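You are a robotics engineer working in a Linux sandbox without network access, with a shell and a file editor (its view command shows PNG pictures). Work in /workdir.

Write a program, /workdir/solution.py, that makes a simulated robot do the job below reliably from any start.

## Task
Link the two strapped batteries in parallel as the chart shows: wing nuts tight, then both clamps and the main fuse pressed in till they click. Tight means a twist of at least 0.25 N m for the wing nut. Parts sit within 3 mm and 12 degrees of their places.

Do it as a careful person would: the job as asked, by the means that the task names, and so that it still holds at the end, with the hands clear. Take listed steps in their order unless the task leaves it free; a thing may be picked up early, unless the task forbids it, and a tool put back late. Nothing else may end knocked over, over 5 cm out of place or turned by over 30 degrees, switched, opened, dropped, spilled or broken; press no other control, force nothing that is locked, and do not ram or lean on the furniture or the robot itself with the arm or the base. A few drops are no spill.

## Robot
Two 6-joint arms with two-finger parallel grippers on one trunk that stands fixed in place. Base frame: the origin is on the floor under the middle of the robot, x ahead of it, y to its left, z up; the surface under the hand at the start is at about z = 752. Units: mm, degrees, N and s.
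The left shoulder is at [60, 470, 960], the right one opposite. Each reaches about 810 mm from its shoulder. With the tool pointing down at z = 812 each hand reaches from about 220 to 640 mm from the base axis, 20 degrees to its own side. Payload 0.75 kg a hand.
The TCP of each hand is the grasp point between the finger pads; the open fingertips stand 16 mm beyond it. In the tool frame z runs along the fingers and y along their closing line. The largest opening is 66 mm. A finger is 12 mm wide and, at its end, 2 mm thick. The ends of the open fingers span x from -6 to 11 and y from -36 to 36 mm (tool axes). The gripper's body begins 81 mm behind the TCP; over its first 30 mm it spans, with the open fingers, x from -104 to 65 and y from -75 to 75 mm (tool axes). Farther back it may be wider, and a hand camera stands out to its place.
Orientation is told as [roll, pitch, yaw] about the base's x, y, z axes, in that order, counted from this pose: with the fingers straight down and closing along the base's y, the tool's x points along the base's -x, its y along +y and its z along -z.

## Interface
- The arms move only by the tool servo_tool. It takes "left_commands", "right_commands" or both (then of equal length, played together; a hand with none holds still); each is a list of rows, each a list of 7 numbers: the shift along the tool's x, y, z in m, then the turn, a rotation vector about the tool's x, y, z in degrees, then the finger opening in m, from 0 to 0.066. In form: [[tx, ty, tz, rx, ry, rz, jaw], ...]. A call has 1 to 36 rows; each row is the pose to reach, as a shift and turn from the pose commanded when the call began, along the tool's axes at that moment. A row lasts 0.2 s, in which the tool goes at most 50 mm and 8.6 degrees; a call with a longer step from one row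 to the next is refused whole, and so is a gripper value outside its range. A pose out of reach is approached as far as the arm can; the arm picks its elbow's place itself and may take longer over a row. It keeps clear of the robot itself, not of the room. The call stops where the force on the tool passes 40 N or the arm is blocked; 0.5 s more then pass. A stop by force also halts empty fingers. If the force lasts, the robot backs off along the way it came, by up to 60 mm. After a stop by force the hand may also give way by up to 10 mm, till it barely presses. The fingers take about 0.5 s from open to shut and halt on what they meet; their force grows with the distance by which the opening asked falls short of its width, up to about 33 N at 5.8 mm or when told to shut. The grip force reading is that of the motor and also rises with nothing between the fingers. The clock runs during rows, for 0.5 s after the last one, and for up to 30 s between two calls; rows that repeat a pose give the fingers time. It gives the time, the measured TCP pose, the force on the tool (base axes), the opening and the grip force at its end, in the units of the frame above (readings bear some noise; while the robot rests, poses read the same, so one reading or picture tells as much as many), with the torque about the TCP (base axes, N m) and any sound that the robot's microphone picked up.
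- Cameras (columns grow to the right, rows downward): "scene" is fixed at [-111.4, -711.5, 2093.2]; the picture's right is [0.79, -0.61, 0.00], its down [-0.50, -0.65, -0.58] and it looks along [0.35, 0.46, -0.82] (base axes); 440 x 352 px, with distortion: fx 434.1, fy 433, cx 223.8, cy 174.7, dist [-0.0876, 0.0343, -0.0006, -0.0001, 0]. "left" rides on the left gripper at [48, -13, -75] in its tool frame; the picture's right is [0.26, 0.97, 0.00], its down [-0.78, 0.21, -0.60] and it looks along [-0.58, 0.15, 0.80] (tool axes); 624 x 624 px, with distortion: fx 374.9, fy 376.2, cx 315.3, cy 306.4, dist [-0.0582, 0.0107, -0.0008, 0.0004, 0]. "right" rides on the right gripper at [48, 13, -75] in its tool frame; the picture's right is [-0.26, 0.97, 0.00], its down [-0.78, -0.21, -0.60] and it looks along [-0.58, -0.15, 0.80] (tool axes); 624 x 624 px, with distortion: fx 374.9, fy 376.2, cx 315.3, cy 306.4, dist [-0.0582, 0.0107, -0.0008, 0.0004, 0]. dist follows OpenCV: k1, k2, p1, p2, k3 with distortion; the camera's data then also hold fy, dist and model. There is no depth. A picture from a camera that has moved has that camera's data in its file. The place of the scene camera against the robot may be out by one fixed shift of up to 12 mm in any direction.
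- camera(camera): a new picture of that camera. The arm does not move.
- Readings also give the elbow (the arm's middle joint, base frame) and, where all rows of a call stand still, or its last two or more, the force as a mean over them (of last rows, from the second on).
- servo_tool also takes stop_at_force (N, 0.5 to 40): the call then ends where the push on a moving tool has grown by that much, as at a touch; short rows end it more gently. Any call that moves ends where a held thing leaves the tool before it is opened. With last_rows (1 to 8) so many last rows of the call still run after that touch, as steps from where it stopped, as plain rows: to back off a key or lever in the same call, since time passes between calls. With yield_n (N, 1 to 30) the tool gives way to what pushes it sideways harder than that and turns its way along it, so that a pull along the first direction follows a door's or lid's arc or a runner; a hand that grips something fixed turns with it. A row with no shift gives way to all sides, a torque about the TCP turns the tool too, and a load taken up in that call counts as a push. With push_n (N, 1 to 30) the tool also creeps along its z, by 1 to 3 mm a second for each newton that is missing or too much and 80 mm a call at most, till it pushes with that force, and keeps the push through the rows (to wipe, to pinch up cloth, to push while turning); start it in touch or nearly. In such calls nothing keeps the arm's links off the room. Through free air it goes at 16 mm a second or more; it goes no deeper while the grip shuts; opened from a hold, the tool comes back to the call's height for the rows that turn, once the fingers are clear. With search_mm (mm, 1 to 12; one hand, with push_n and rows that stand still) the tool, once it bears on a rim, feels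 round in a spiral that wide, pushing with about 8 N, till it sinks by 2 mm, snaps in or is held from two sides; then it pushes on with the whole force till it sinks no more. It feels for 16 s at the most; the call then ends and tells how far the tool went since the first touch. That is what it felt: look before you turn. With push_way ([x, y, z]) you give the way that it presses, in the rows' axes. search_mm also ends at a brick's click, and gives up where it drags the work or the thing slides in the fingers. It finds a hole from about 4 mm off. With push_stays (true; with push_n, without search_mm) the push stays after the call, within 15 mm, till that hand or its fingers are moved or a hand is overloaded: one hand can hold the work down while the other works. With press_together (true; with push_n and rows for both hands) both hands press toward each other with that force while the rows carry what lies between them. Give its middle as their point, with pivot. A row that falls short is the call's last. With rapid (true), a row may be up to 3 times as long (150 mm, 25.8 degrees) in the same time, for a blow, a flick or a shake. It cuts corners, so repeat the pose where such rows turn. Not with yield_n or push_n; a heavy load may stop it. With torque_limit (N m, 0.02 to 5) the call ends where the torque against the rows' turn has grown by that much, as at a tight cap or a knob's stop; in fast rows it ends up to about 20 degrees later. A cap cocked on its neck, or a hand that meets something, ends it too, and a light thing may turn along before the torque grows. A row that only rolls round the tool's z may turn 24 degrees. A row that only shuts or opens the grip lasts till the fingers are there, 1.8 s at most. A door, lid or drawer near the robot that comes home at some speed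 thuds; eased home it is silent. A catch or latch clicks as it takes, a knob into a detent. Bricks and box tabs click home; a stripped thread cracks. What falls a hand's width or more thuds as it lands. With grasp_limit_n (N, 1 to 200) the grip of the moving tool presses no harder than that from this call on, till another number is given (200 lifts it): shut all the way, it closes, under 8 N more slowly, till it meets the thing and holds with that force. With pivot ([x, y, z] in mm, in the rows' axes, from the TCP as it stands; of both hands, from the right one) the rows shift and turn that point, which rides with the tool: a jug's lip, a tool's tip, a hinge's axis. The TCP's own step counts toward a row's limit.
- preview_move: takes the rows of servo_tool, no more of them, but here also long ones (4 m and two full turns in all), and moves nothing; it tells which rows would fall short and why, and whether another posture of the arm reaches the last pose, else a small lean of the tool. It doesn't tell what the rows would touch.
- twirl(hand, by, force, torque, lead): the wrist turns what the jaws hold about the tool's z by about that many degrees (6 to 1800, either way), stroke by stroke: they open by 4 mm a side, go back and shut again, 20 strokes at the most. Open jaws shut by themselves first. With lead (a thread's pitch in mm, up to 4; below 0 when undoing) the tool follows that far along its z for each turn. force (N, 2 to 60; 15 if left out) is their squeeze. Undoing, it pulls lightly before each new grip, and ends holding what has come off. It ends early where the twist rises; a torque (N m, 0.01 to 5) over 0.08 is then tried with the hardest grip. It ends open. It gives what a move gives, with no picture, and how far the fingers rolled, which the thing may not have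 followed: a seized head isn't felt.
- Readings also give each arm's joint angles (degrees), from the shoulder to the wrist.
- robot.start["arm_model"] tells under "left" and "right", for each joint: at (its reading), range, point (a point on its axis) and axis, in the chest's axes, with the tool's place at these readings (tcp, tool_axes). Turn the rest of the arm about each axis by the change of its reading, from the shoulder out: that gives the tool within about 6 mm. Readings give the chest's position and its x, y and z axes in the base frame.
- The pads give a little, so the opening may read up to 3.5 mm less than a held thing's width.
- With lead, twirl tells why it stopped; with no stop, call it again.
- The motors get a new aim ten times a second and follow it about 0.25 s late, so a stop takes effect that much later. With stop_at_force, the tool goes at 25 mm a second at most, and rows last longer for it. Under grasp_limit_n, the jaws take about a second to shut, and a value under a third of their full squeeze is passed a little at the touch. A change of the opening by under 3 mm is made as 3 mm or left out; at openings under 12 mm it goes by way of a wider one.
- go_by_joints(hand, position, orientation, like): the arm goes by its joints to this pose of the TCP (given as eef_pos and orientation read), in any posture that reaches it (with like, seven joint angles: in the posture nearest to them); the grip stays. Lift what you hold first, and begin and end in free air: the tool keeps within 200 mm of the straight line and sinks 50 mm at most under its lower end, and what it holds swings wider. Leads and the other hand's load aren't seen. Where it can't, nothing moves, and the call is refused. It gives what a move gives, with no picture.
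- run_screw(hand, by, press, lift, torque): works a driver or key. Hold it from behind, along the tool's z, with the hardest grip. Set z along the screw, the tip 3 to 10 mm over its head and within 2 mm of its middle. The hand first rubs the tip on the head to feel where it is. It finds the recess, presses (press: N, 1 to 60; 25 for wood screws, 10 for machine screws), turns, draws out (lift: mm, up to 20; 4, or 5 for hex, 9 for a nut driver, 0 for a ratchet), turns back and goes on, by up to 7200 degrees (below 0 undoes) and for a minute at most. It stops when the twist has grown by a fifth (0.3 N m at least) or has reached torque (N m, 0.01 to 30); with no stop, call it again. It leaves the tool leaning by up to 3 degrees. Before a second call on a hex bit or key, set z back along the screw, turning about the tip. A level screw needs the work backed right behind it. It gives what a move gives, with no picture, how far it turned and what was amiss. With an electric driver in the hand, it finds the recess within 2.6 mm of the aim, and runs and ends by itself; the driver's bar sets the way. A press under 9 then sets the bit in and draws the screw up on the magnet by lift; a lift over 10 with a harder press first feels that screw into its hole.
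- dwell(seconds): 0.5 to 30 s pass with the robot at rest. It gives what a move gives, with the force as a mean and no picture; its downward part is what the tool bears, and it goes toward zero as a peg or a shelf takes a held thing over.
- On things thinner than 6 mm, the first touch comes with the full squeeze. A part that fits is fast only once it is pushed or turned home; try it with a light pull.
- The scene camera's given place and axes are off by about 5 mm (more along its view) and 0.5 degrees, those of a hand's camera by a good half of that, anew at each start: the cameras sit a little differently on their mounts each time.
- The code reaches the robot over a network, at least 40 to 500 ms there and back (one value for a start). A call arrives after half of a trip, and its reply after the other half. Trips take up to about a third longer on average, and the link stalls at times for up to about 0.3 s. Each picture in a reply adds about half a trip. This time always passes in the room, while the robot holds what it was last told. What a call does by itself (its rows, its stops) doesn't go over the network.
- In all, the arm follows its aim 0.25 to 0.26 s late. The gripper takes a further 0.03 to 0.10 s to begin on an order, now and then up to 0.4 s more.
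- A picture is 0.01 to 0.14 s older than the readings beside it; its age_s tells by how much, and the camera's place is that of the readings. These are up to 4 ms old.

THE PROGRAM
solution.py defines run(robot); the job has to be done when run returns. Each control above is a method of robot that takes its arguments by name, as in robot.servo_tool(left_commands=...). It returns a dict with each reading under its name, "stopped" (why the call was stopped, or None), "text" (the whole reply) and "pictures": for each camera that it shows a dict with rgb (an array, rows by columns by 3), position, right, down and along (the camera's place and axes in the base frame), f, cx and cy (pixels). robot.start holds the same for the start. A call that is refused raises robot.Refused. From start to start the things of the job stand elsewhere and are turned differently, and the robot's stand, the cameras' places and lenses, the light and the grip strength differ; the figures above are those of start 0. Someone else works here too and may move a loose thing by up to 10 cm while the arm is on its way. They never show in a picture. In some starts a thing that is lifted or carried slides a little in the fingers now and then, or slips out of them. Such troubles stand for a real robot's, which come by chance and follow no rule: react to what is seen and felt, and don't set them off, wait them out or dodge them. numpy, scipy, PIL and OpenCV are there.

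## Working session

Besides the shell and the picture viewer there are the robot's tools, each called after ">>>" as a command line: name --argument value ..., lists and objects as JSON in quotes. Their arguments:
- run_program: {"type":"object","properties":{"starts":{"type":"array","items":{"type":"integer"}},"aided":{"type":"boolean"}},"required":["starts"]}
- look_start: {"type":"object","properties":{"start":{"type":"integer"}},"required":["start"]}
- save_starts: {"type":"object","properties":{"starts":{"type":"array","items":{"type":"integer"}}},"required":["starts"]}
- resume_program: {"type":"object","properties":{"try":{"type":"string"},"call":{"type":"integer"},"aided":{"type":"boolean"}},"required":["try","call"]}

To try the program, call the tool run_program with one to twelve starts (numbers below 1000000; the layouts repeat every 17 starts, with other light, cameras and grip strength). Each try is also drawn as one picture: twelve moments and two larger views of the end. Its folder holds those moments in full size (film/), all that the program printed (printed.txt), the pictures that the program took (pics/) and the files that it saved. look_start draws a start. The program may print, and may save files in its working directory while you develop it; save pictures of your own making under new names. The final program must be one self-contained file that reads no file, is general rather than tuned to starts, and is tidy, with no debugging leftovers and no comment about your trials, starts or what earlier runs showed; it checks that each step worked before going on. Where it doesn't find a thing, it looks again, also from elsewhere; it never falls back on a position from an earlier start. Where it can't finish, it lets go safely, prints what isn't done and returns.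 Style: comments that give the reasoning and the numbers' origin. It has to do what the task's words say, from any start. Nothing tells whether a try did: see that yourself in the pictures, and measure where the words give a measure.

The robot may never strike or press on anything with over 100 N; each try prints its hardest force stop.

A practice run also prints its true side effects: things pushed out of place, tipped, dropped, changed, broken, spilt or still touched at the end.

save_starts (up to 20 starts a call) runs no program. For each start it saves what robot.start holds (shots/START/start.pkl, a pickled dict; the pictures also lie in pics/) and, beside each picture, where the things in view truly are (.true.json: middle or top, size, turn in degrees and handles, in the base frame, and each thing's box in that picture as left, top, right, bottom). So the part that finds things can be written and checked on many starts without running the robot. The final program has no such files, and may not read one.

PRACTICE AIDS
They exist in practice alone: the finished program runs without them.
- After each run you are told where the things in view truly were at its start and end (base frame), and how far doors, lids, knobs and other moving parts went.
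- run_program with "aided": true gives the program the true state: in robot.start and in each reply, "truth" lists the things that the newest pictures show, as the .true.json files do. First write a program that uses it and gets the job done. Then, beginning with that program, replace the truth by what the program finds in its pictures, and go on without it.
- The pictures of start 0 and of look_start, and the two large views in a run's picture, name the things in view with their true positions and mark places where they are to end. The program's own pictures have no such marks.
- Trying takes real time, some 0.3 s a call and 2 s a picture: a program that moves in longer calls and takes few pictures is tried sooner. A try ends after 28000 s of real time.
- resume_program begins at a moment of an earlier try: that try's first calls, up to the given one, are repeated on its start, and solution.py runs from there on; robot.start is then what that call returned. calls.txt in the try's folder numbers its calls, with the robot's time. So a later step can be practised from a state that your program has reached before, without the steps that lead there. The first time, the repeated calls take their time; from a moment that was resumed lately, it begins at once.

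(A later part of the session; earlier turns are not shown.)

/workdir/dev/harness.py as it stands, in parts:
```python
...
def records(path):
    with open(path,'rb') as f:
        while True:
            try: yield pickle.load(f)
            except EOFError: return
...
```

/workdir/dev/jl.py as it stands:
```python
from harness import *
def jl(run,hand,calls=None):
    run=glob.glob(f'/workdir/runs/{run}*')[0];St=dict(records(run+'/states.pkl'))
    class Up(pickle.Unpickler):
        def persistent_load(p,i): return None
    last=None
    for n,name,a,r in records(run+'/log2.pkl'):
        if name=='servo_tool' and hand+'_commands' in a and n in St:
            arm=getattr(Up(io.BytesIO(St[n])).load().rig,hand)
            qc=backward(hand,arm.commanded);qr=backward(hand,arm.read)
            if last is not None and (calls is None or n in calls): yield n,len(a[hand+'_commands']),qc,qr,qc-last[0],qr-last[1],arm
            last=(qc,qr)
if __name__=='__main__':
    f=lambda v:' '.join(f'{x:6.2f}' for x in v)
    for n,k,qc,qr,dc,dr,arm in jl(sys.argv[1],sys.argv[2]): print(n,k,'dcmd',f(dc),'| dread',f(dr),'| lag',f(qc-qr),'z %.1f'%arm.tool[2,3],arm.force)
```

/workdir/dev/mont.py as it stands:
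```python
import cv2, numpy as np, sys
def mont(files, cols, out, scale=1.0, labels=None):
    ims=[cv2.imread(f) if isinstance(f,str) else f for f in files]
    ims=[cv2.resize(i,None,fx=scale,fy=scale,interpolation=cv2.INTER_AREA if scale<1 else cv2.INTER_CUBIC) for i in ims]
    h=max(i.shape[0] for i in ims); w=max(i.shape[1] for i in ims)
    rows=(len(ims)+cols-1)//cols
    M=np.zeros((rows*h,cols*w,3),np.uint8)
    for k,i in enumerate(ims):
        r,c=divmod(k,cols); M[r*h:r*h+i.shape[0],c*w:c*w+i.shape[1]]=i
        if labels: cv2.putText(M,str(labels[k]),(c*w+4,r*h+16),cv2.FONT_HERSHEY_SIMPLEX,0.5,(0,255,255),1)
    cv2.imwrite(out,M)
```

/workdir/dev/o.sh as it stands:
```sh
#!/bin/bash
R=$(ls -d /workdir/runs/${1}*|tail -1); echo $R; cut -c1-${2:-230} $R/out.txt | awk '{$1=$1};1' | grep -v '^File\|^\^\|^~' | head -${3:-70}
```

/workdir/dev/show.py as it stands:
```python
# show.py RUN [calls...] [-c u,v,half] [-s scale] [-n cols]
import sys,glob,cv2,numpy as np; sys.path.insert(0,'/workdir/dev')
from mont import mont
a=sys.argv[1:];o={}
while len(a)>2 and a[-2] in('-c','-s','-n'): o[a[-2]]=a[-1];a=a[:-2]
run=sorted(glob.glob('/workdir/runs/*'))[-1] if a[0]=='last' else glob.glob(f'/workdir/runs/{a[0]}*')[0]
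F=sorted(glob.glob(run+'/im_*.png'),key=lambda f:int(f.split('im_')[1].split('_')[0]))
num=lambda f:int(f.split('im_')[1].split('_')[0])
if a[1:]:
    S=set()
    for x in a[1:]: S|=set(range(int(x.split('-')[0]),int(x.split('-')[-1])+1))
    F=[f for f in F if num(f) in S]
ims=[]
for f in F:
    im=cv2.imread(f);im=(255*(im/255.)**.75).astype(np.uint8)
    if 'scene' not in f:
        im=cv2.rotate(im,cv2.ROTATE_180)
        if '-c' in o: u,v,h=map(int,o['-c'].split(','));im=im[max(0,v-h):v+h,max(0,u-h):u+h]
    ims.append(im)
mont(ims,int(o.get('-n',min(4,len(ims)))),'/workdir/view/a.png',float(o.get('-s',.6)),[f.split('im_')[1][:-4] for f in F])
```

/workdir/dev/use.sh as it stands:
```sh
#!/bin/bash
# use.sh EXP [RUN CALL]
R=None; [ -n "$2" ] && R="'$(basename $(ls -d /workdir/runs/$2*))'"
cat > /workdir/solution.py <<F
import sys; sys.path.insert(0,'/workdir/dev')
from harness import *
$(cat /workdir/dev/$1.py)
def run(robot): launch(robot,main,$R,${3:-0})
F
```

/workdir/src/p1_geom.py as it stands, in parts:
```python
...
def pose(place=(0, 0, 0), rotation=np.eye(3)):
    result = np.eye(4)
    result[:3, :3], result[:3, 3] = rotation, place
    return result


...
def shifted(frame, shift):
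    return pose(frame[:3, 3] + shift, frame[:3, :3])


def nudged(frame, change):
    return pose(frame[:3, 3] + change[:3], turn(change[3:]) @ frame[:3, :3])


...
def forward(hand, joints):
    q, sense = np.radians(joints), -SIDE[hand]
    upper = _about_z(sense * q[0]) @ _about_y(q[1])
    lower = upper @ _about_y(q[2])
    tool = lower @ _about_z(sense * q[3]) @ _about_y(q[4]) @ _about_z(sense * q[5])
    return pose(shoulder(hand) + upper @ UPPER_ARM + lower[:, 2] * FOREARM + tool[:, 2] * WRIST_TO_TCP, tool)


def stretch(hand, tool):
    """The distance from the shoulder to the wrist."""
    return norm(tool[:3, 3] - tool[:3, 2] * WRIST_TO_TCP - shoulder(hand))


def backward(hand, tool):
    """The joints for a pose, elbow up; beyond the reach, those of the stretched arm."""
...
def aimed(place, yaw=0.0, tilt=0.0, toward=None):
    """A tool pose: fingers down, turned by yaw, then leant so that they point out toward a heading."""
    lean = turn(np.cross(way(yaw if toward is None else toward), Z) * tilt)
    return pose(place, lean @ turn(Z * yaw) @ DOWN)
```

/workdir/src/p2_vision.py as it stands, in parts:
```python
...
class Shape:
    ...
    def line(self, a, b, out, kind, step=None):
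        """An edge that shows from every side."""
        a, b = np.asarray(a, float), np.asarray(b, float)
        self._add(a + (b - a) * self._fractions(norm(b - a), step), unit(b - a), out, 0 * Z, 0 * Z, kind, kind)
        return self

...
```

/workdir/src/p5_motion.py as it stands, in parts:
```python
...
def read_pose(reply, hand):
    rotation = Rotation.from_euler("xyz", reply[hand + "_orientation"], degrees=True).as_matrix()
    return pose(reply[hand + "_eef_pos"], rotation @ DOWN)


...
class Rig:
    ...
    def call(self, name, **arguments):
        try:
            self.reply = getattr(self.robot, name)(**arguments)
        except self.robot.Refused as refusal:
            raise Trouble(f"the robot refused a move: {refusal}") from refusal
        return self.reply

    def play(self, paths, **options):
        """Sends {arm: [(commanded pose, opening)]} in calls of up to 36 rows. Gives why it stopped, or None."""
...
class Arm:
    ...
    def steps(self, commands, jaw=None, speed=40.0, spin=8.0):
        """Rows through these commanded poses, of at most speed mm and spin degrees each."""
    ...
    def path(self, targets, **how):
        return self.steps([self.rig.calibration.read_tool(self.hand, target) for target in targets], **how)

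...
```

```bash
cd /workdir; dev/o.sh; python dev/show.py last -c 312,400,130 -s 1 -n 5
```

```text
/workdir/runs/018_start0
[134 t148] 5.0 -103.0 [(-127.0, 4), (109.0, 3)]
[135 t151] in tip [ 2.22 1.61 28.15] yaw -170.2 F [ 1.4 0.4 10.2] T [0.06, 0.01, -0.06] lag 0.2 25.3
[136 t154] turn tip [ 9.25 -5.45 27.97] yaw -44.3 F [-1.1 -8.6 16.4] T [-0.19, 0.17, 0.24] lag -0.7 27.2
[137 t154] 5.0 82.0 [(-127.0, 4), (109.0, 3)]
[138 t157] in tip [ 1.74 0.13 27.73] yaw -170.6 F [-0.3 -1.7 16.4] T [-0.32, 0.09, -0.09] lag 0.6 26.2
[143 t172] turn tip [-0. 0.85 10.83] yaw -42.1 F [ 2.1 -0.9 12.5] T [-0.26, 0.56, 1.16] lag -2.9 27.4
[144 t172] 3.0 11.0 [(-126.0, 2), (109.0, 0)]
[146 t176] REFUSED servo_tool row 1 steps farther than a row can; nothing moved
Traceback (most recent call last):
self.reply = getattr(self.robot, name)(**arguments)
try: rep=getattr(s._r,name)(**a)
Refused: row 1 steps farther than a row can; nothing moved

The above exception was the direct cause of the following exception:

Traceback (most recent call last):
main(r.job,r)
y-=12;job.rig.play({a:[(C(y,z),26)]},rapid=True)
stopped = self.call("servo_tool", **rows, **options)["stopped"]
raise Trouble(f"the robot refused a move: {refusal}") from refusal
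lib.Trouble: the robot refused a move: row 1 steps farther than a row can; nothing moved

[146 t176] real 64
```

```bash
cd /workdir; python - <<'E'
import sys; sys.path.insert(0,'dev')
from harness import *
for n,name,a,r in records('runs/018_start0/log2.pkl'):
    if name=='servo_tool': print(n,r['time'],r['right_eef_pos'],r['right_orientation'],r['right_ft_torque'],r['right_contact_force'],r['right_gripper_width'],r['right_grasp_force'],r['right_joint angles'][-1],r['stopped'])
    else: print(n,name,[t for t in r.get('truth',[]) if t['name']=='wing nut'][:1])
print(r['text'])
E
python dev/show.py last -c 312,400,160 -s 1.3 -n 3
```

```text
131 start [{'name': 'wing nut', 'centre': [365.0, -215.0, 751.0], 'size': [38.0, 17.0, 23.0], 'yaw': -33.0, 'tilt': 0, 'foot_top_z': [740.0, 763.0]}]
132 146.9 [286.6, -31.4, 958.7] [-0.9, 0.5, -26.7] [-0.03, -0.03, 0.0] [2.0, 1.6, -0.2] 47.9 0.1 89.0 None
133 147.8 [286.7, -32.9, 974.3] [-1.6, 0.4, -26.2] [0.04, -0.03, -0.06] [0.7, 0.8, -1.6] 47.9 0.0 88.5 None
134 camera [{'name': 'wing nut', 'centre': [365.0, -215.0, 751.0], 'size': [38.0, 17.0, 23.0], 'yaw': -33.0, 'tilt': 0, 'foot_top_z': [740.0, 763.0]}]
135 151.3 [287.3, -31.7, 966.2] [-0.5, -0.1, -168.4] [0.06, 0.01, -0.06] [1.4, 0.4, 10.2] 25.3 0.0 -129.3 None
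136 154.0 [297.4, -39.9, 966.0] [0.9, 0.0, -42.5] [-0.19, 0.17, 0.24] [-1.1, -8.6, 16.4] 27.2 4.5 103.7 None
137 camera [{'name': 'wing nut', 'centre': [365.0, -215.0, 751.0], 'size': [38.0, 17.0, 23.0], 'yaw': -33.0, 'tilt': 0, 'foot_top_z': [740.0, 763.0]}]
138 157.3 [286.6, -33.4, 965.7] [-1.1, 0.7, -168.8] [-0.32, 0.09, -0.09] [-0.3, -1.7, 16.4] 26.2 2.0 -128.8 None
139 160.1 [290.4, -35.8, 965.4] [1.5, 0.5, -42.2] [-0.37, 0.34, 0.13] [-2.2, -9.4, 25.1] 27.6 4.8 104.1 None
140 163.2 [287.9, -32.3, 964.4] [-1.6, 1.1, -168.4] [0.03, 0.02, -0.09] [-2.1, -6.9, 23.1] 24.5 0.2 -129.3 None
141 166.0 [295.6, -40.8, 964.8] [1.2, 0.2, -42.6] [-0.42, 0.45, 0.31] [-2.5, -11.8, 26.5] 27.9 6.3 103.9 None
142 169.3 [287.4, -32.6, 963.8] [-1.8, 1.3, -168.7] [0.11, 0.06, -0.11] [-0.6, -5.1, 22.3] 24.7 0.1 -128.9 None
143 172.0 [288.4, -33.5, 948.9] [0.5, 0.2, -40.3] [-0.26, 0.56, 1.16] [2.1, -0.9, 12.5] 27.4 4.2 102.5 None
144 camera [{'name': 'wing nut', 'centre': [365.0, -215.0, 751.0], 'size': [38.0, 17.0, 23.0], 'yaw': -33.0, 'tilt': 0, 'foot_top_z': [740.0, 763.0]}]
145 175.3 [284.3, -31.9, 943.5] [-0.3, 0.0, -168.2] [0.04, 0.11, -0.01] [1.5, -0.3, 8.4] 25.3 0.0 -129.0 None
146 176.1 [282.9, -32.3, 943.1] [-0.2, -0.5, 178.0] [0.11, -0.04, 0.12] [-2.9, -3.2, 3.3] 25.3 0.0 -115.3 None
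time: 176.1
left_eef_pos: [326.5, 425.9, 1068.1]
left_orientation: [-4.0, -0.7, -1.5]
left_contact_force: [0.1, 0.3, 0.6]
left_ft_torque: [0.01, 0.0, -0.02]
left_gripper_width: 65.9
left_grasp_force: 0.0
left_joint angles: [6.6, -17.6, 0.0, 106.9, 3.9, 89.6, 5.0]
left_elbow: [25.9, 473.9, 1264.0]
right_eef_pos: [282.9, -32.3, 943.1]
right_orientation: [-0.2, -0.5, 178.0]
right_contact_force: [-2.9, -3.2, 3.3]
right_ft_torque: [0.11, -0.04, 0.12]
right_gripper_width: 25.3
right_grasp_force: 0.0
right_joint angles: [62.8, 28.6, 0.0, 71.4, 0.5, 80.0, -115.3]
right_elbow: [149.8, -296.1, 1195.0]
right joints allow a turn about the tool's z of: [290.0, -60.0]
chest position: [-0.1, -0.1, 959.9]
chest axes: [[1.0, 0.0, 0.0001], [0.0, 1.0, 0.0001], [-0.0001, -0.0001, 1.0]]
```

View /workdir/view/a.png

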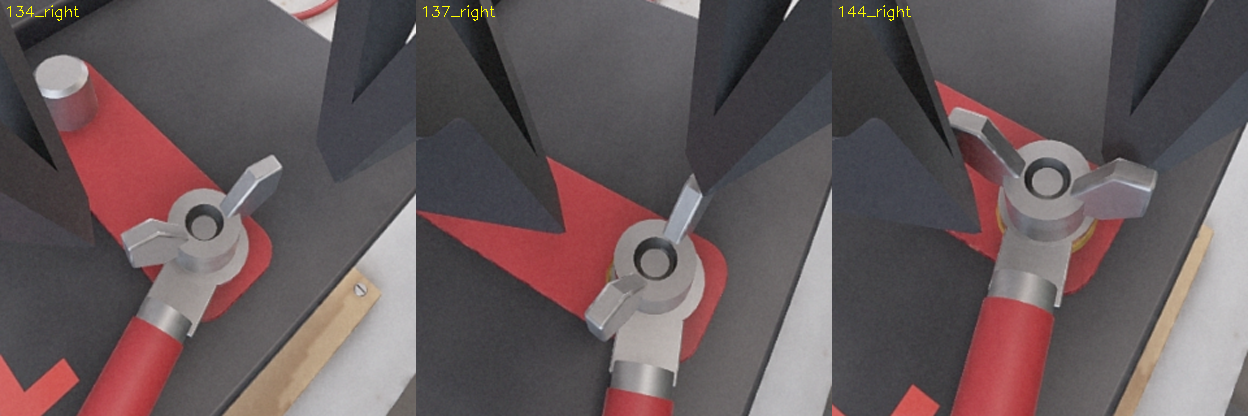

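View /workdir/runs/018_start0/film.png

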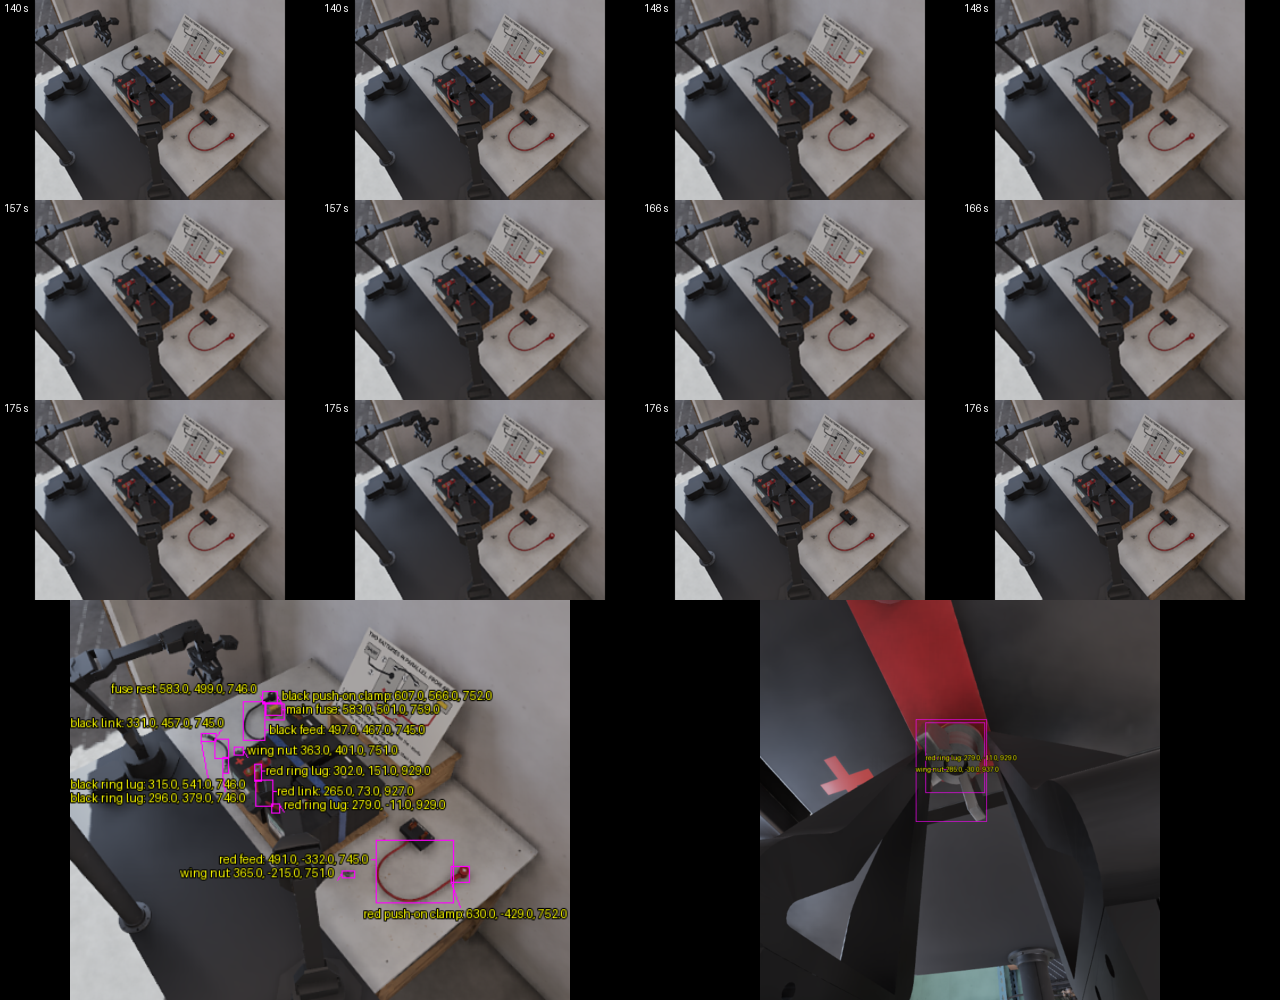

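```bash
cd /workdir
cat > dev/e10.py <<'E'
from x import *
def main(job,r):
    rng=np.random.default_rng(1);D=[]
    far=lambda h:aimed((520,-110*-SIDE[h],1010),-38*SIDE[h],33)
    nr=lambda h:aimed((285,60*SIDE[h],1010),-30*SIDE[h],0)
    tb=lambda h:aimed((420,450*SIDE[h],880),0,0)
    for P in ({'left':tb,'right':far},{'left':far,'right':tb},{'left':tb,'right':nr},{'left':nr,'right':tb}):
        A=(job.left,job.right)
        job.rig.play({a:a.steps([aimed((330,430*a.side,1070))]) for a in A})
        job.rig.play({a:a.steps([shifted(P[a.hand](a.hand),Z*40),P[a.hand](a.hand)]) for a in A})
        Q={a:backward(a.hand,a.commanded) for a in A}
        for k in range(16):
            s=[.6,2.5,1.2,.3][k%4]
            if k%4==1: base={a:Q[a]+rng.uniform(-1,1,6)*s*[.7,1,1.5,1,1,1] for a in A}
            elif k==0: base=Q
            else: base={a:base[a]+rng.uniform(-1,1,6)*s for a in A}
            job.rig.play({a:a.steps([forward(a.hand,base[a])]) for a in A})
            if k==13: job.rig.call('dwell',seconds=2)
    print(stretch('right',far('right')))
E
dev/use.sh e10
```

```text
(no output)
```

>>> run_program --starts '[0,1,2]' --aided true

```text
start 0: the program ran to its end; ended at 82 s after 76 calls; force stops 0; side effects: none; picture: runs/019_start0/film.png
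truly, at the start (base frame, mm): red ring lug middle [266.0, -259.0, 746.0], turned -95.0 degrees; red ring lug middle [331.0, -409.0, 746.0], turned 141.0 degrees; black ring lug middle [315.0, 541.0, 746.0], turned -69.0 degrees; black ring lug middle [296.0, 379.0, 746.0], turned 55.0 degrees; wing nut middle [365.0, -215.0, 751.0], turned -33.0 degrees; wing nut middle [363.0, -319.0, 751.0], turned 14.0 degrees; red push-on clamp middle [630.0, -429.0, 752.0], turned 174.0 degrees; wing nut middle [411.0, 356.0, 751.0], turned -22.0 degrees; wing nut middle [363.0, 401.0, 751.0], turned 5.0 degrees; black push-on clamp middle [607.0, 566.0, 752.0], turned 5.0 degrees; main fuse middle [583.0, 501.0, 759.0], turned -3.0 degrees; red link middle [275.0, -344.0, 745.0]
truly, at the end (base frame, mm): red ring lug middle [266.0, -259.0, 746.0], turned -95.0 degrees; red ring lug middle [331.0, -409.0, 746.0], turned 141.0 degrees; black ring lug middle [315.0, 541.0, 746.0], turned -69.0 degrees; black ring lug middle [296.0, 379.0, 746.0], turned 55.0 degrees; wing nut middle [365.0, -215.0, 751.0], turned -33.0 degrees; red push-on clamp middle [630.0, -429.0, 752.0], turned 174.0 degrees; wing nut middle [411.0, 356.0, 751.0], turned -22.0 degrees; wing nut middle [363.0, 401.0, 751.0], turned 5.0 degrees; black push-on clamp middle [607.0, 566.0, 752.0], turned 5.0 degrees; main fuse middle [583.0, 501.0, 759.0], turned -3.0 degrees; red feed middle [491.0, -332.0, 745.0]

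start 1: the program ran to its end; ended at 90 s after 76 calls; force stops 0; side effects: none; picture: runs/019_start1/film.png
truly, at the start (base frame, mm): red ring lug middle [307.0, -295.0, 746.0], turned -101.0 degrees; red ring lug middle [355.0, -451.0, 746.0], turned 135.0 degrees; black ring lug middle [295.0, 517.0, 746.0], turned -57.0 degrees; black ring lug middle [308.0, 354.0, 746.0], turned 67.0 degrees; wing nut middle [542.0, -240.0, 751.0], turned 10.0 degrees; wing nut middle [416.0, -371.0, 751.0], turned 12.0 degrees; red push-on clamp middle [644.0, -511.0, 752.0], turned -173.0 degrees; wing nut middle [437.0, 287.0, 751.0], turned -30.0 degrees; wing nut middle [450.0, 444.0, 751.0], turned -19.0 degrees; main fuse middle [636.0, 436.0, 759.0], turned 1.0 degrees
truly, at the end (base frame, mm): red ring lug middle [307.0, -295.0, 746.0], turned -101.0 degrees; red ring lug middle [355.0, -451.0, 746.0], turned 135.0 degrees; black ring lug middle [295.0, 517.0, 746.0], turned -57.0 degrees; black ring lug middle [308.0, 354.0, 746.0], turned 67.0 degrees; wing nut middle [542.0, -240.0, 751.0], turned 10.0 degrees; wing nut middle [416.0, -371.0, 751.0], turned 12.0 degrees; red push-on clamp middle [644.0, -511.0, 752.0], turned -173.0 degrees; wing nut middle [437.0, 287.0, 751.0], turned -30.0 degrees; main fuse middle [636.0, 436.0, 759.0], turned 1.0 degrees; red feed middle [528.0, -399.0, 745.0]; red link middle [306.0, -381.0, 745.0]

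start 2: the program ran to its end; ended at 101 s after 76 calls; force stops 0; side effects: none; picture: runs/019_start2/film.png
truly, at the start (base frame, mm): red ring lug middle [364.0, -407.0, 746.0], turned -104.0 degrees; red ring lug middle [404.0, -566.0, 746.0], turned 132.0 degrees; black ring lug middle [324.0, 412.0, 746.0], turned -53.0 degrees; black ring lug middle [350.0, 251.0, 746.0], turned 71.0 degrees; wing nut middle [431.0, -415.0, 751.0], turned 30.0 degrees; wing nut middle [289.0, -345.0, 751.0], turned 38.0 degrees; red push-on clamp middle [634.0, -577.0, 752.0], turned -180.0 degrees; wing nut middle [482.0, 190.0, 751.0], turned -2.0 degrees; wing nut middle [409.0, 189.0, 751.0], turned -13.0 degrees; black push-on clamp middle [620.0, 457.0, 752.0], turned -8.0 degrees; main fuse middle [568.0, 318.0, 759.0], turned -5.0 degrees
truly, at the end (base frame, mm): red ring lug middle [364.0, -407.0, 746.0], turned -104.0 degrees; red ring lug middle [404.0, -566.0, 746.0], turned 132.0 degrees; black ring lug middle [324.0, 412.0, 746.0], turned -53.0 degrees; black ring lug middle [350.0, 251.0, 746.0], turned 71.0 degrees; wing nut middle [431.0, -415.0, 751.0], turned 30.0 degrees; wing nut middle [289.0, -345.0, 751.0], turned 38.0 degrees; red push-on clamp middle [634.0, -577.0, 752.0], turned -180.0 degrees; wing nut middle [482.0, 190.0, 751.0], turned -2.0 degrees; wing nut middle [409.0, 189.0, 751.0], turned -13.0 degrees; black push-on clamp middle [620.0, 457.0, 752.0], turned -8.0 degrees; main fuse middle [568.0, 318.0, 759.0], turned -5.0 degrees; red link middle [359.0, -493.0, 745.0]; red feed middle [519.0, -477.0, 745.0]; black link middle [362.0, 336.0, 745.0]
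```

```bash
cd /workdir; ls runs | tail -4; for i in 019 020 021; do dev/o.sh $i | tail -3; done; python dev/jl.py 019 right | cut -c1-175 | head -22
```

```text
018_start0
019_start0
019_start1
019_start2
/workdir/runs/019_start2
[76 t101] 522.747291925528
[76 t101] real 84


2 11 dcmd  29.63  40.43 -33.36  -0.04 -40.07  -8.35 | dread  29.69  40.32 -34.37  -0.45 -39.26  -8.04 | lag   0.32   0.23   0.54  -0.20  -0.47   0.06 z 1015.3 [1.1 0.5 1.5]
3 1 dcmd   0.00   0.00   0.00  -0.00   0.00   0.00 | dread   0.02  -0.05   0.25  -0.01  -0.30   0.02 | lag   0.31   0.28   0.29  -0.19  -0.17   0.04 z 1014.6 [0.8 0.8 2. ]
4 1 dcmd   1.15  -0.45   0.37  -2.36   1.27   0.19 | dread   0.92   0.11   0.33  -1.93   1.34   0.09 | lag   0.53  -0.28   0.33  -0.62  -0.25   0.14 z 1008.7 [2.9 1.8 0.3]
5 1 dcmd  -0.71  -0.57   0.60  -0.53  -0.04   1.15 | dread  -0.03  -0.12   0.56  -0.37  -0.03   0.37 | lag  -0.15  -0.73   0.37  -0.78  -0.25   0.93 z 1006.1 [3.6 5.  1.2]
6 1 dcmd   0.01  -0.23   0.07   0.17   0.07   0.25 | dread  -0.07   0.08   0.06   0.04   0.28   0.42 | lag  -0.07  -1.04   0.39  -0.65  -0.46   0.75 z 1004.4 [ 1.3  1.8 -0.9]
7 1 dcmd   0.11  -0.29   0.41   0.01   0.01   0.30 | dread  -0.02  -0.12   0.36  -0.12  -0.03   0.23 | lag   0.06  -1.20   0.44  -0.52  -0.42   0.83 z 1003.2 [5.8 5.8 1.2]
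8 1 dcmd  -1.64  -0.55   1.21   4.52   0.57  -2.04 | dread  -1.45  -0.35   0.93   3.93   0.37  -0.86 | lag  -0.12  -1.40   0.71   0.07  -0.23  -0.35 z 999.5 [6.1 4.6 0.9]
9 1 dcmd  -0.68   0.33   0.73   1.11  -0.84  -0.04 | dread  -0.66  -0.11   0.86   1.32  -0.47  -0.51 | lag  -0.15  -0.96   0.58  -0.14  -0.60   0.12 z 995.6 [4.1 4.1 1.1]
10 1 dcmd   0.20   0.23   0.10  -0.15   0.16  -0.17 | dread   0.03   0.01   0.48  -0.06  -0.30   0.14 | lag   0.02  -0.73   0.19  -0.23  -0.14  -0.19 z 992.7 [5.3 4.1 0.9]
11 1 dcmd   0.23  -0.39  -0.12  -0.59  -0.29  -0.09 | dread  -0.02  -0.04   0.06  -0.06  -0.00  -0.24 | lag   0.26  -1.08   0.01  -0.77  -0.42  -0.05 z 992.7 [ 0.7  0.5 -1.1]
12 1 dcmd   2.62   2.57  -1.04  -2.96  -0.70  -1.07 | dread   2.76   0.96  -0.12  -3.32  -0.92  -0.79 | lag   0.13   0.54  -0.91  -0.41  -0.21  -0.32 z 985.4 [-5.3 -4.2 -0.6]
13 1 dcmd   0.47  -0.89  -0.30  -0.19   0.40  -0.11 | dread   0.29  -0.00  -0.46  -0.38   0.35  -0.13 | lag   0.32  -0.35  -0.75  -0.23  -0.16  -0.30 z 988.0 [-2.7 -3.  -1.5]
14 1 dcmd  -0.23  -0.18  -0.13  -0.11  -0.11   0.05 | dread   0.01   0.06  -0.23  -0.07   0.16  -0.21 | lag   0.07  -0.59  -0.65  -0.27  -0.43  -0.05 z 988.7 [-2.8 -1.4 -1.6]
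15 1 dcmd   0.23   0.00  -0.51  -0.01  -0.34  -0.44 | dread  -0.02  -0.07  -0.84  -0.00  -0.19  -0.08 | lag   0.32  -0.52  -0.31  -0.28  -0.59  -0.41 z 995.6 [-3.  -2.6 -1.9]
16 1 dcmd  -0.13  -0.08  -2.93   2.84  -2.04   3.19 | dread   0.04  -0.02  -2.52   2.94  -2.07   1.94 | lag   0.15  -0.58  -0.72  -0.38  -0.56   0.84 z 1017.6 [-2.  -1.  -1.6]
18 1 dcmd   0.30   0.46   0.05  -0.46  -0.25   1.06 | dread   0.01  -0.00  -0.20  -0.27  -0.57   1.53 | lag   0.45  -0.11  -0.47  -0.56  -0.24   0.36 z 1020.2 [-0.9 -0.5 -0.9]
19 1 dcmd  -0.07   0.00  -0.29  -0.00   0.28  -0.13 | dread   0.01  -0.02   0.03  -0.01  -0.11   0.01 | lag   0.36  -0.10  -0.78  -0.55   0.16   0.22 z 1020.4 [-1.1 -1.5 -1.6]
20 10 dcmd -31.49 -40.41  35.13  -1.23  41.92   6.26 | dread -31.31 -39.79  34.05  -1.06  41.76   6.40 | lag   0.19  -0.71   0.30  -0.72   0.31   0.08 z 1068.2 [3.9 1.3 2.3]
21 11 dcmd  -5.25  26.22   8.23  -0.00 -34.46  -5.25 | dread  -4.56  25.32   8.20   0.09 -33.96  -5.22 | lag  -0.50   0.19   0.33  -0.81  -0.19   0.05 z 882.7 [1.6 1.1 1.1]
22 1 dcmd   0.00   0.00   0.00   0.00   0.00   0.00 | dread  -0.02   0.06  -0.04   0.01   0.08   0.08 | lag  -0.48   0.14   0.37  -0.82  -0.27  -0.03 z 882.5 [0.8 1.2 2.5]
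23 1 dcmd   1.75  -1.19   2.62   0.53   1.53   0.65 | dread   1.03  -0.04   2.35   0.62   1.16  -0.18 | lag   0.23  -1.01   0.64  -0.91   0.10   0.81 z 872.9 [ 4.3 -0.1 -0.8]
24 1 dcmd  -0.89  -0.67   0.15  -0.27   0.70   0.25 | dread  -0.32  -0.95   0.47  -0.11   0.69   0.15 | lag  -0.34  -0.73   0.32  -1.07   0.11   0.91 z 876.8 [ 4.2  0.7 -2.1]ls: cannot access '/workdir/runs/020*': No such file or directory
cut: /out.txt: No such file or directory
ls: cannot access '/workdir/runs/021*': No such file or directory
cut: /out.txt: No such file or directory
```

```bash
cd /workdir; for s in 0 1 2; do tail -1 runs/019_start$s/out.txt; done; cat > dev/fr.py <<'E'
from jl import *
def grav(h,q):
    # lever arms (m) of a unit weight at elbow, wrist, hand about each joint
    def pts(q):
        T=forward(h,q);w=T[:3,3]-T[:3,2]*199.7
        e=forward(h,[q[0],q[1],0,0,0,0]);e=e[:3,3]-e[:3,2]*499.7
        return np.array([e[2],w[2],(w+T[:3,2]*85)[2],T[2,0]*100])
    return np.array([(pts(q+.01*d)-pts(q))/np.radians(.01)/1000 for d in np.eye(6)])
if __name__=='__main__':
  for s in range(3):
    for h in HANDS:
        D=[(qc,qr,dc,dr,k) for n,k,qc,qr,dc,dr,arm in jl(f'019_start{s}',h)]
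        o=f'{s} {h:5s}'
        for j in range(6):
            M=[(qc[j]-qr[j],np.sign(dr[j]),*grav(h,qr)[j]) for qc,qr,dc,dr,k in D if abs(dr[j])>.5 and dc[j]*dr[j]>0]
            M=np.array(M);g=M[:,2]*.5+M[:,3]*.5+M[:,4]
            A=np.c_[np.ones(len(M)),M[:,1],g] if j in(1,2,4) else np.c_[np.ones(len(M)),M[:,1]]
            c=np.linalg.lstsq(A,M[:,0],rcond=None)[0]
            o+=f' | J{j+1} '+' '.join(f'{x:.2f}' for x in c)+f' ({np.std(M[:,0]-A@c):.2f})'
        print(o)
E
python dev/fr.py
```

```text
[76 t82] real 76
[76 t90] real 76
[76 t101] real 84
0 left  | J1 -0.04 0.20 (0.24) | J2 -0.01 0.62 0.50 (0.23) | J3 -0.95 0.30 -1.99 (0.40) | J4 -0.42 0.23 (0.54) | J5 0.11 0.10 13.01 (0.29) | J6 0.16 0.28 (0.38)
0 right | J1 0.20 0.09 (0.39) | J2 -0.49 0.54 -0.39 (0.25) | J3 -0.86 0.30 -1.45 (0.30) | J4 -0.82 0.08 (0.54) | J5 0.10 0.11 9.19 (0.25) | J6 0.53 0.18 (0.43)
1 left  | J1 0.21 0.26 (0.37) | J2 0.46 0.65 1.10 (0.29) | J3 0.11 0.29 0.47 (0.46) | J4 -0.76 0.14 (0.49) | J5 -0.07 0.20 2.09 (0.29) | J6 0.51 0.36 (0.50)
1 right | J1 0.16 0.20 (0.33) | J2 -0.50 0.47 -0.19 (0.26) | J3 -0.18 0.29 -0.19 (0.39) | J4 -0.75 0.05 (0.59) | J5 0.09 0.14 6.02 (0.25) | J6 0.46 0.21 (0.38)
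2 left  | J1 0.29 0.27 (0.43) | J2 -0.37 0.60 -0.30 (0.28) | J3 -0.09 0.37 1.01 (0.30) | J4 -0.97 0.16 (0.59) | J5 0.36 0.16 8.34 (0.19) | J6 0.66 0.39 (0.51)
2 right | J1 0.05 0.27 (0.21) | J2 0.37 0.60 0.98 (0.18) | J3 -1.17 0.40 -2.69 (0.39) | J4 -0.56 0.06 (0.52) | J5 -0.01 0.12 5.75 (0.16) | J6 0.25 0.33 (0.30)
```

```bash
cd /workdir; cat > dev/fr2.py <<'E'
from fr import *
def load(run,h):
    D=list(jl(run,h));r0=next(records(glob.glob(f'/workdir/runs/{run}*')[0]+'/log2.pkl'))[3]
    return read_pose(r0,h),[(arm.commanded,qr,dr,k,grav(h,qr)) for n,k,qc,qr,dc,dr,arm in D],r0
if __name__=='__main__':
  for s in range(3):
    for h in HANDS:
        R0,D,r0=load(f'019_start{s}',h)
        def res(p,raw=False):
            E=nudged(R0,p[:6])@inv(R0);out=[]
            for C,qr,dr,k,G in D:
                lag=backward(h,E@C)-qr;g=G[:,0]*.5+G[:,1]*.5+G[:,2]
                e=lag-p[6:12]*np.sign(dr)-np.array([0,p[12],p[13],p[14],p[14],0])*g
                out.append(e*(abs(dr)>.5))
            return np.array(out) if raw else np.r_[np.ravel(out),p[:3]*.01]
        f=least_squares(res,np.zeros(15));e=res(f.x,1)
        print(s,h,'E',f.x[:6],'rpy0',r0[h+'_orientation'],'d',f.x[6:12],'sag',f.x[12:],'sd',np.sqrt((e**2).sum(0)/(e!=0).sum(0)))
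E
python dev/fr2.py
```

```text
0 left E [-0.41  0.15  4.81 -0.72 -0.74 -0.12] rpy0 [0.9, 0.7, -0.1] d [0.18 0.64 0.29 0.11 0.07 0.24] sag [0.93 1.42 9.99] sd [0.2  0.22 0.41 0.26 0.28 0.34]
0 right E [-0.46 -1.    9.96  1.18 -0.69 -0.03] rpy0 [-0.9, 0.6, 0.5] d [0.12 0.65 0.3  0.18 0.11 0.23] sag [1.41 1.17 7.18] sd [0.15 0.2  0.26 0.11 0.22 0.21]
1 left E [-1.16  1.37  8.09 -0.97 -0.66 -0.04] rpy0 [0.9, 0.6, -0.1] d [0.24 0.67 0.3  0.1  0.19 0.26] sag [1.6  0.72 1.63] sd [0.3  0.25 0.46 0.19 0.29 0.36]
1 right E [-0.69 -1.34  7.78  1.07 -0.59 -0.01] rpy0 [-1.0, 0.6, 0.4] d [0.22 0.56 0.29 0.12 0.13 0.25] sag [1.4  0.95 2.1 ] sd [0.21 0.23 0.4  0.2  0.26 0.27]
2 left E [-1.45  1.69  9.93 -1.26 -0.73 -0.05] rpy0 [1.1, 0.6, -0.2] d [0.24 0.67 0.36 0.08 0.15 0.21] sag [1.46 1.06 7.37] sd [0.16 0.13 0.3  0.16 0.18 0.27]
2 right E [ 0.58  0.43  6.82  0.9  -0.72 -0.04] rpy0 [-0.8, 0.7, 0.2] d [0.27 0.61 0.41 0.15 0.08 0.33] sag [0.99 1.51 1.9 ] sd [0.13 0.17 0.31 0.16 0.16 0.24]
```

```bash
cd /workdir; cat > dev/fr3.py <<'E'
from fr2 import *
im=np.full((900,1350,3),255,np.uint8);col=[(255,0,0),(0,0,255),(0,150,0),(0,160,200),(200,0,200),(0,0,0)];i=0
for s in range(3):
    for h in HANDS:
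        R0,D,r0=load(f'019_start{s}',h);E=pose(R0[:3,3]+[-.6,SIDE[h],8],DOWN)@inv(R0)
        for C,qr,dr,k,G in D:
            lag=backward(h,E@C)-qr;g=G[:,0]*.5+G[:,1]*.5+G[:,2];e=lag-np.array([0,1.3,1.15,5,5,0])*g
            for j in range(6):
                x=np.arcsinh(dr[j]*3)*38;cv2.circle(im,(int(j%3*450+225+np.clip(x,-220,220)),int(j//3*450+225-e[j]*140)),3,col[i],-1 if stretch(h,C)>500 else 1)
        i+=1
for j in range(6):
    o=np.array([j%3*450,j//3*450])
    for v in(-1,-.5,0,.5,1): cv2.line(im,tuple(o+[5,int(225-v*140)]),tuple(o+[445,int(225-v*140)]),(190,190,190))
    for v in(-10,-1,0,1,10): x=int(225+np.arcsinh(v*3)*38);cv2.line(im,tuple(o+[x,5]),tuple(o+[x,445]),(190,190,190))
cv2.imwrite('view/a.png',im)
E
python dev/fr3.py
```

```text
(no output)
```

View /workdir/view/a.png

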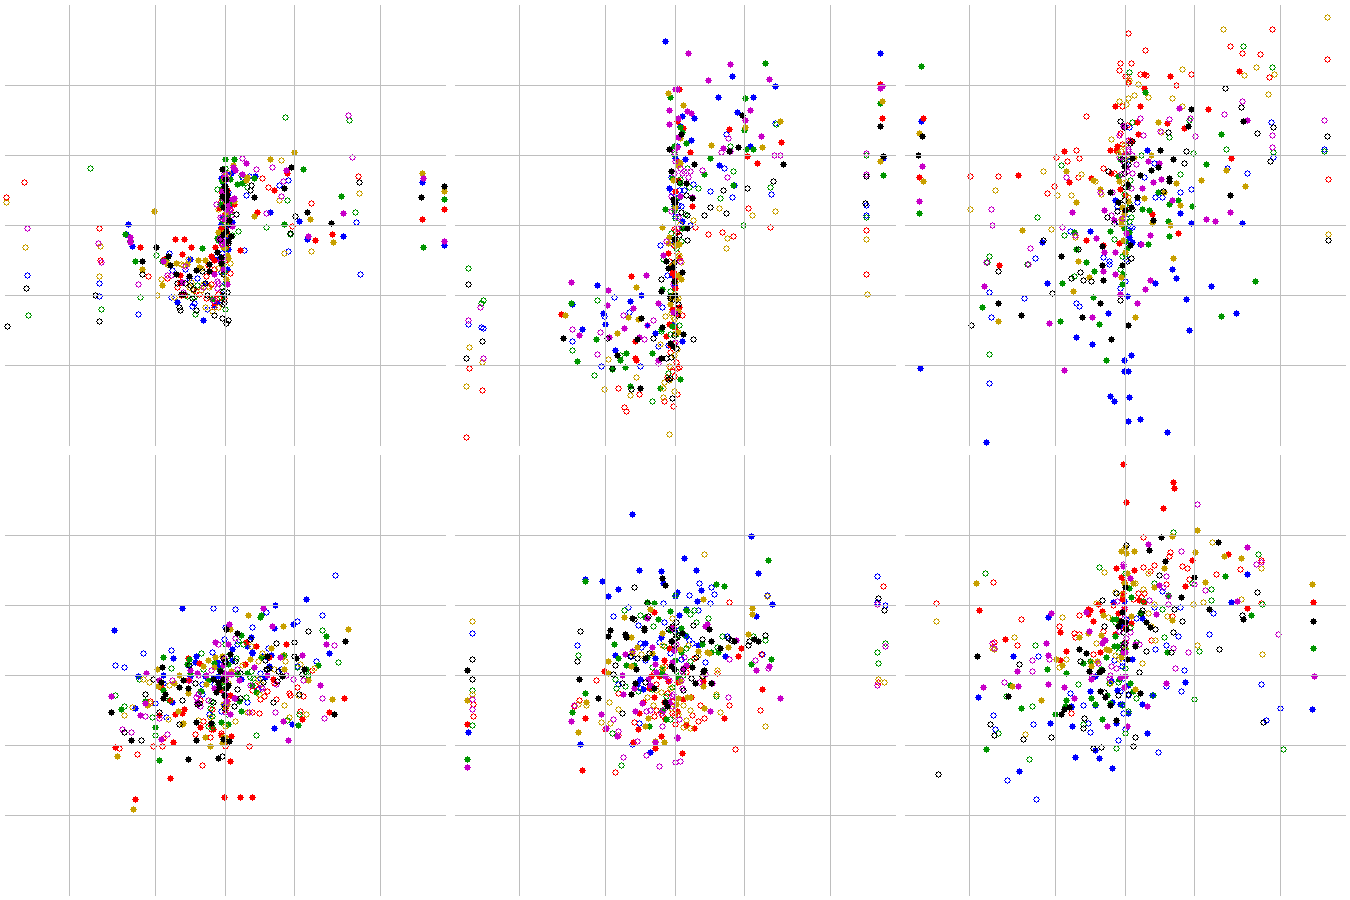

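```bash
cd /workdir; cat > dev/fr4.py <<'E'
from fr2 import *
DATA=[]
for s in range(3):
    for h in HANDS:
        R0,D,r0=load(f'019_start{s}',h);E=pose(R0[:3,3]+[-.6,SIDE[h],8],DOWN)@inv(R0)
        rows=[]
        for C,qr,dr,k,G in D:
            J=np.array([(at(forward(h,qr+.01*d),[0,0,16])-at(forward(h,qr),[0,0,16]))/.01 for d in np.eye(6)]).T
            u=way(-SIDE[h]*qr[0]);rows.append((backward(h,E@C),qr,dr,k,G[:,0]*.5+G[:,1]*.5+G[:,2],np.array([u,np.cross(Z,u),Z])@J,stretch(h,C)))
        DATA.append(rows)
def res(p,raw=False):
    d=p[:6];sag=np.array([0,p[6],p[7],p[8],p[8],0]);over=p[9:12];gain=p[12];out=[]
    for rows in DATA:
        b=np.zeros(6);last=None
        for qc,qr,dr,k,g,J,S in rows:
            q0=qr-dr;aim=qc-sag*g-b
            dd=d.copy();dd[:3]*=1-over*np.minimum(abs(aim-q0)[:3],2)/2
            pred=np.clip(q0,aim-dd,aim+dd);e=pred-qr
            b+=gain*e
            if k==1: out.append(np.r_[J@e,J@(q0+qc-last-qr),S])
            last=qc
    out=np.array(out)
    return out if raw else out[:,:3].ravel()
f=least_squares(res,[.35,.7,.35,.1,.1,.3,1.3,1.1,5,.3,.1,.1,.4],diff_step=1e-3);print(f.x);o=res(f.x,1)
for m in(o[:,6]>500,o[:,6]<500): print(np.sqrt((o[m]**2).mean(0)),np.median(abs(o[m]),0))
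E
python dev/fr4.py
```

```text
[ 0.38  0.68  0.34  0.12  0.06 32.46  1.68  1.62 12.51  0.59 -0.01 -0.3   0.49]
[  0.89   0.89   1.3    1.79   2.46   4.26 525.72] [  0.58   0.41   0.7    0.98   1.53   2.49 526.81]
[  0.94   0.71   0.83   2.39   2.01   2.81 379.77] [  0.61   0.34   0.47   1.35   1.18   1.37 378.94]
```

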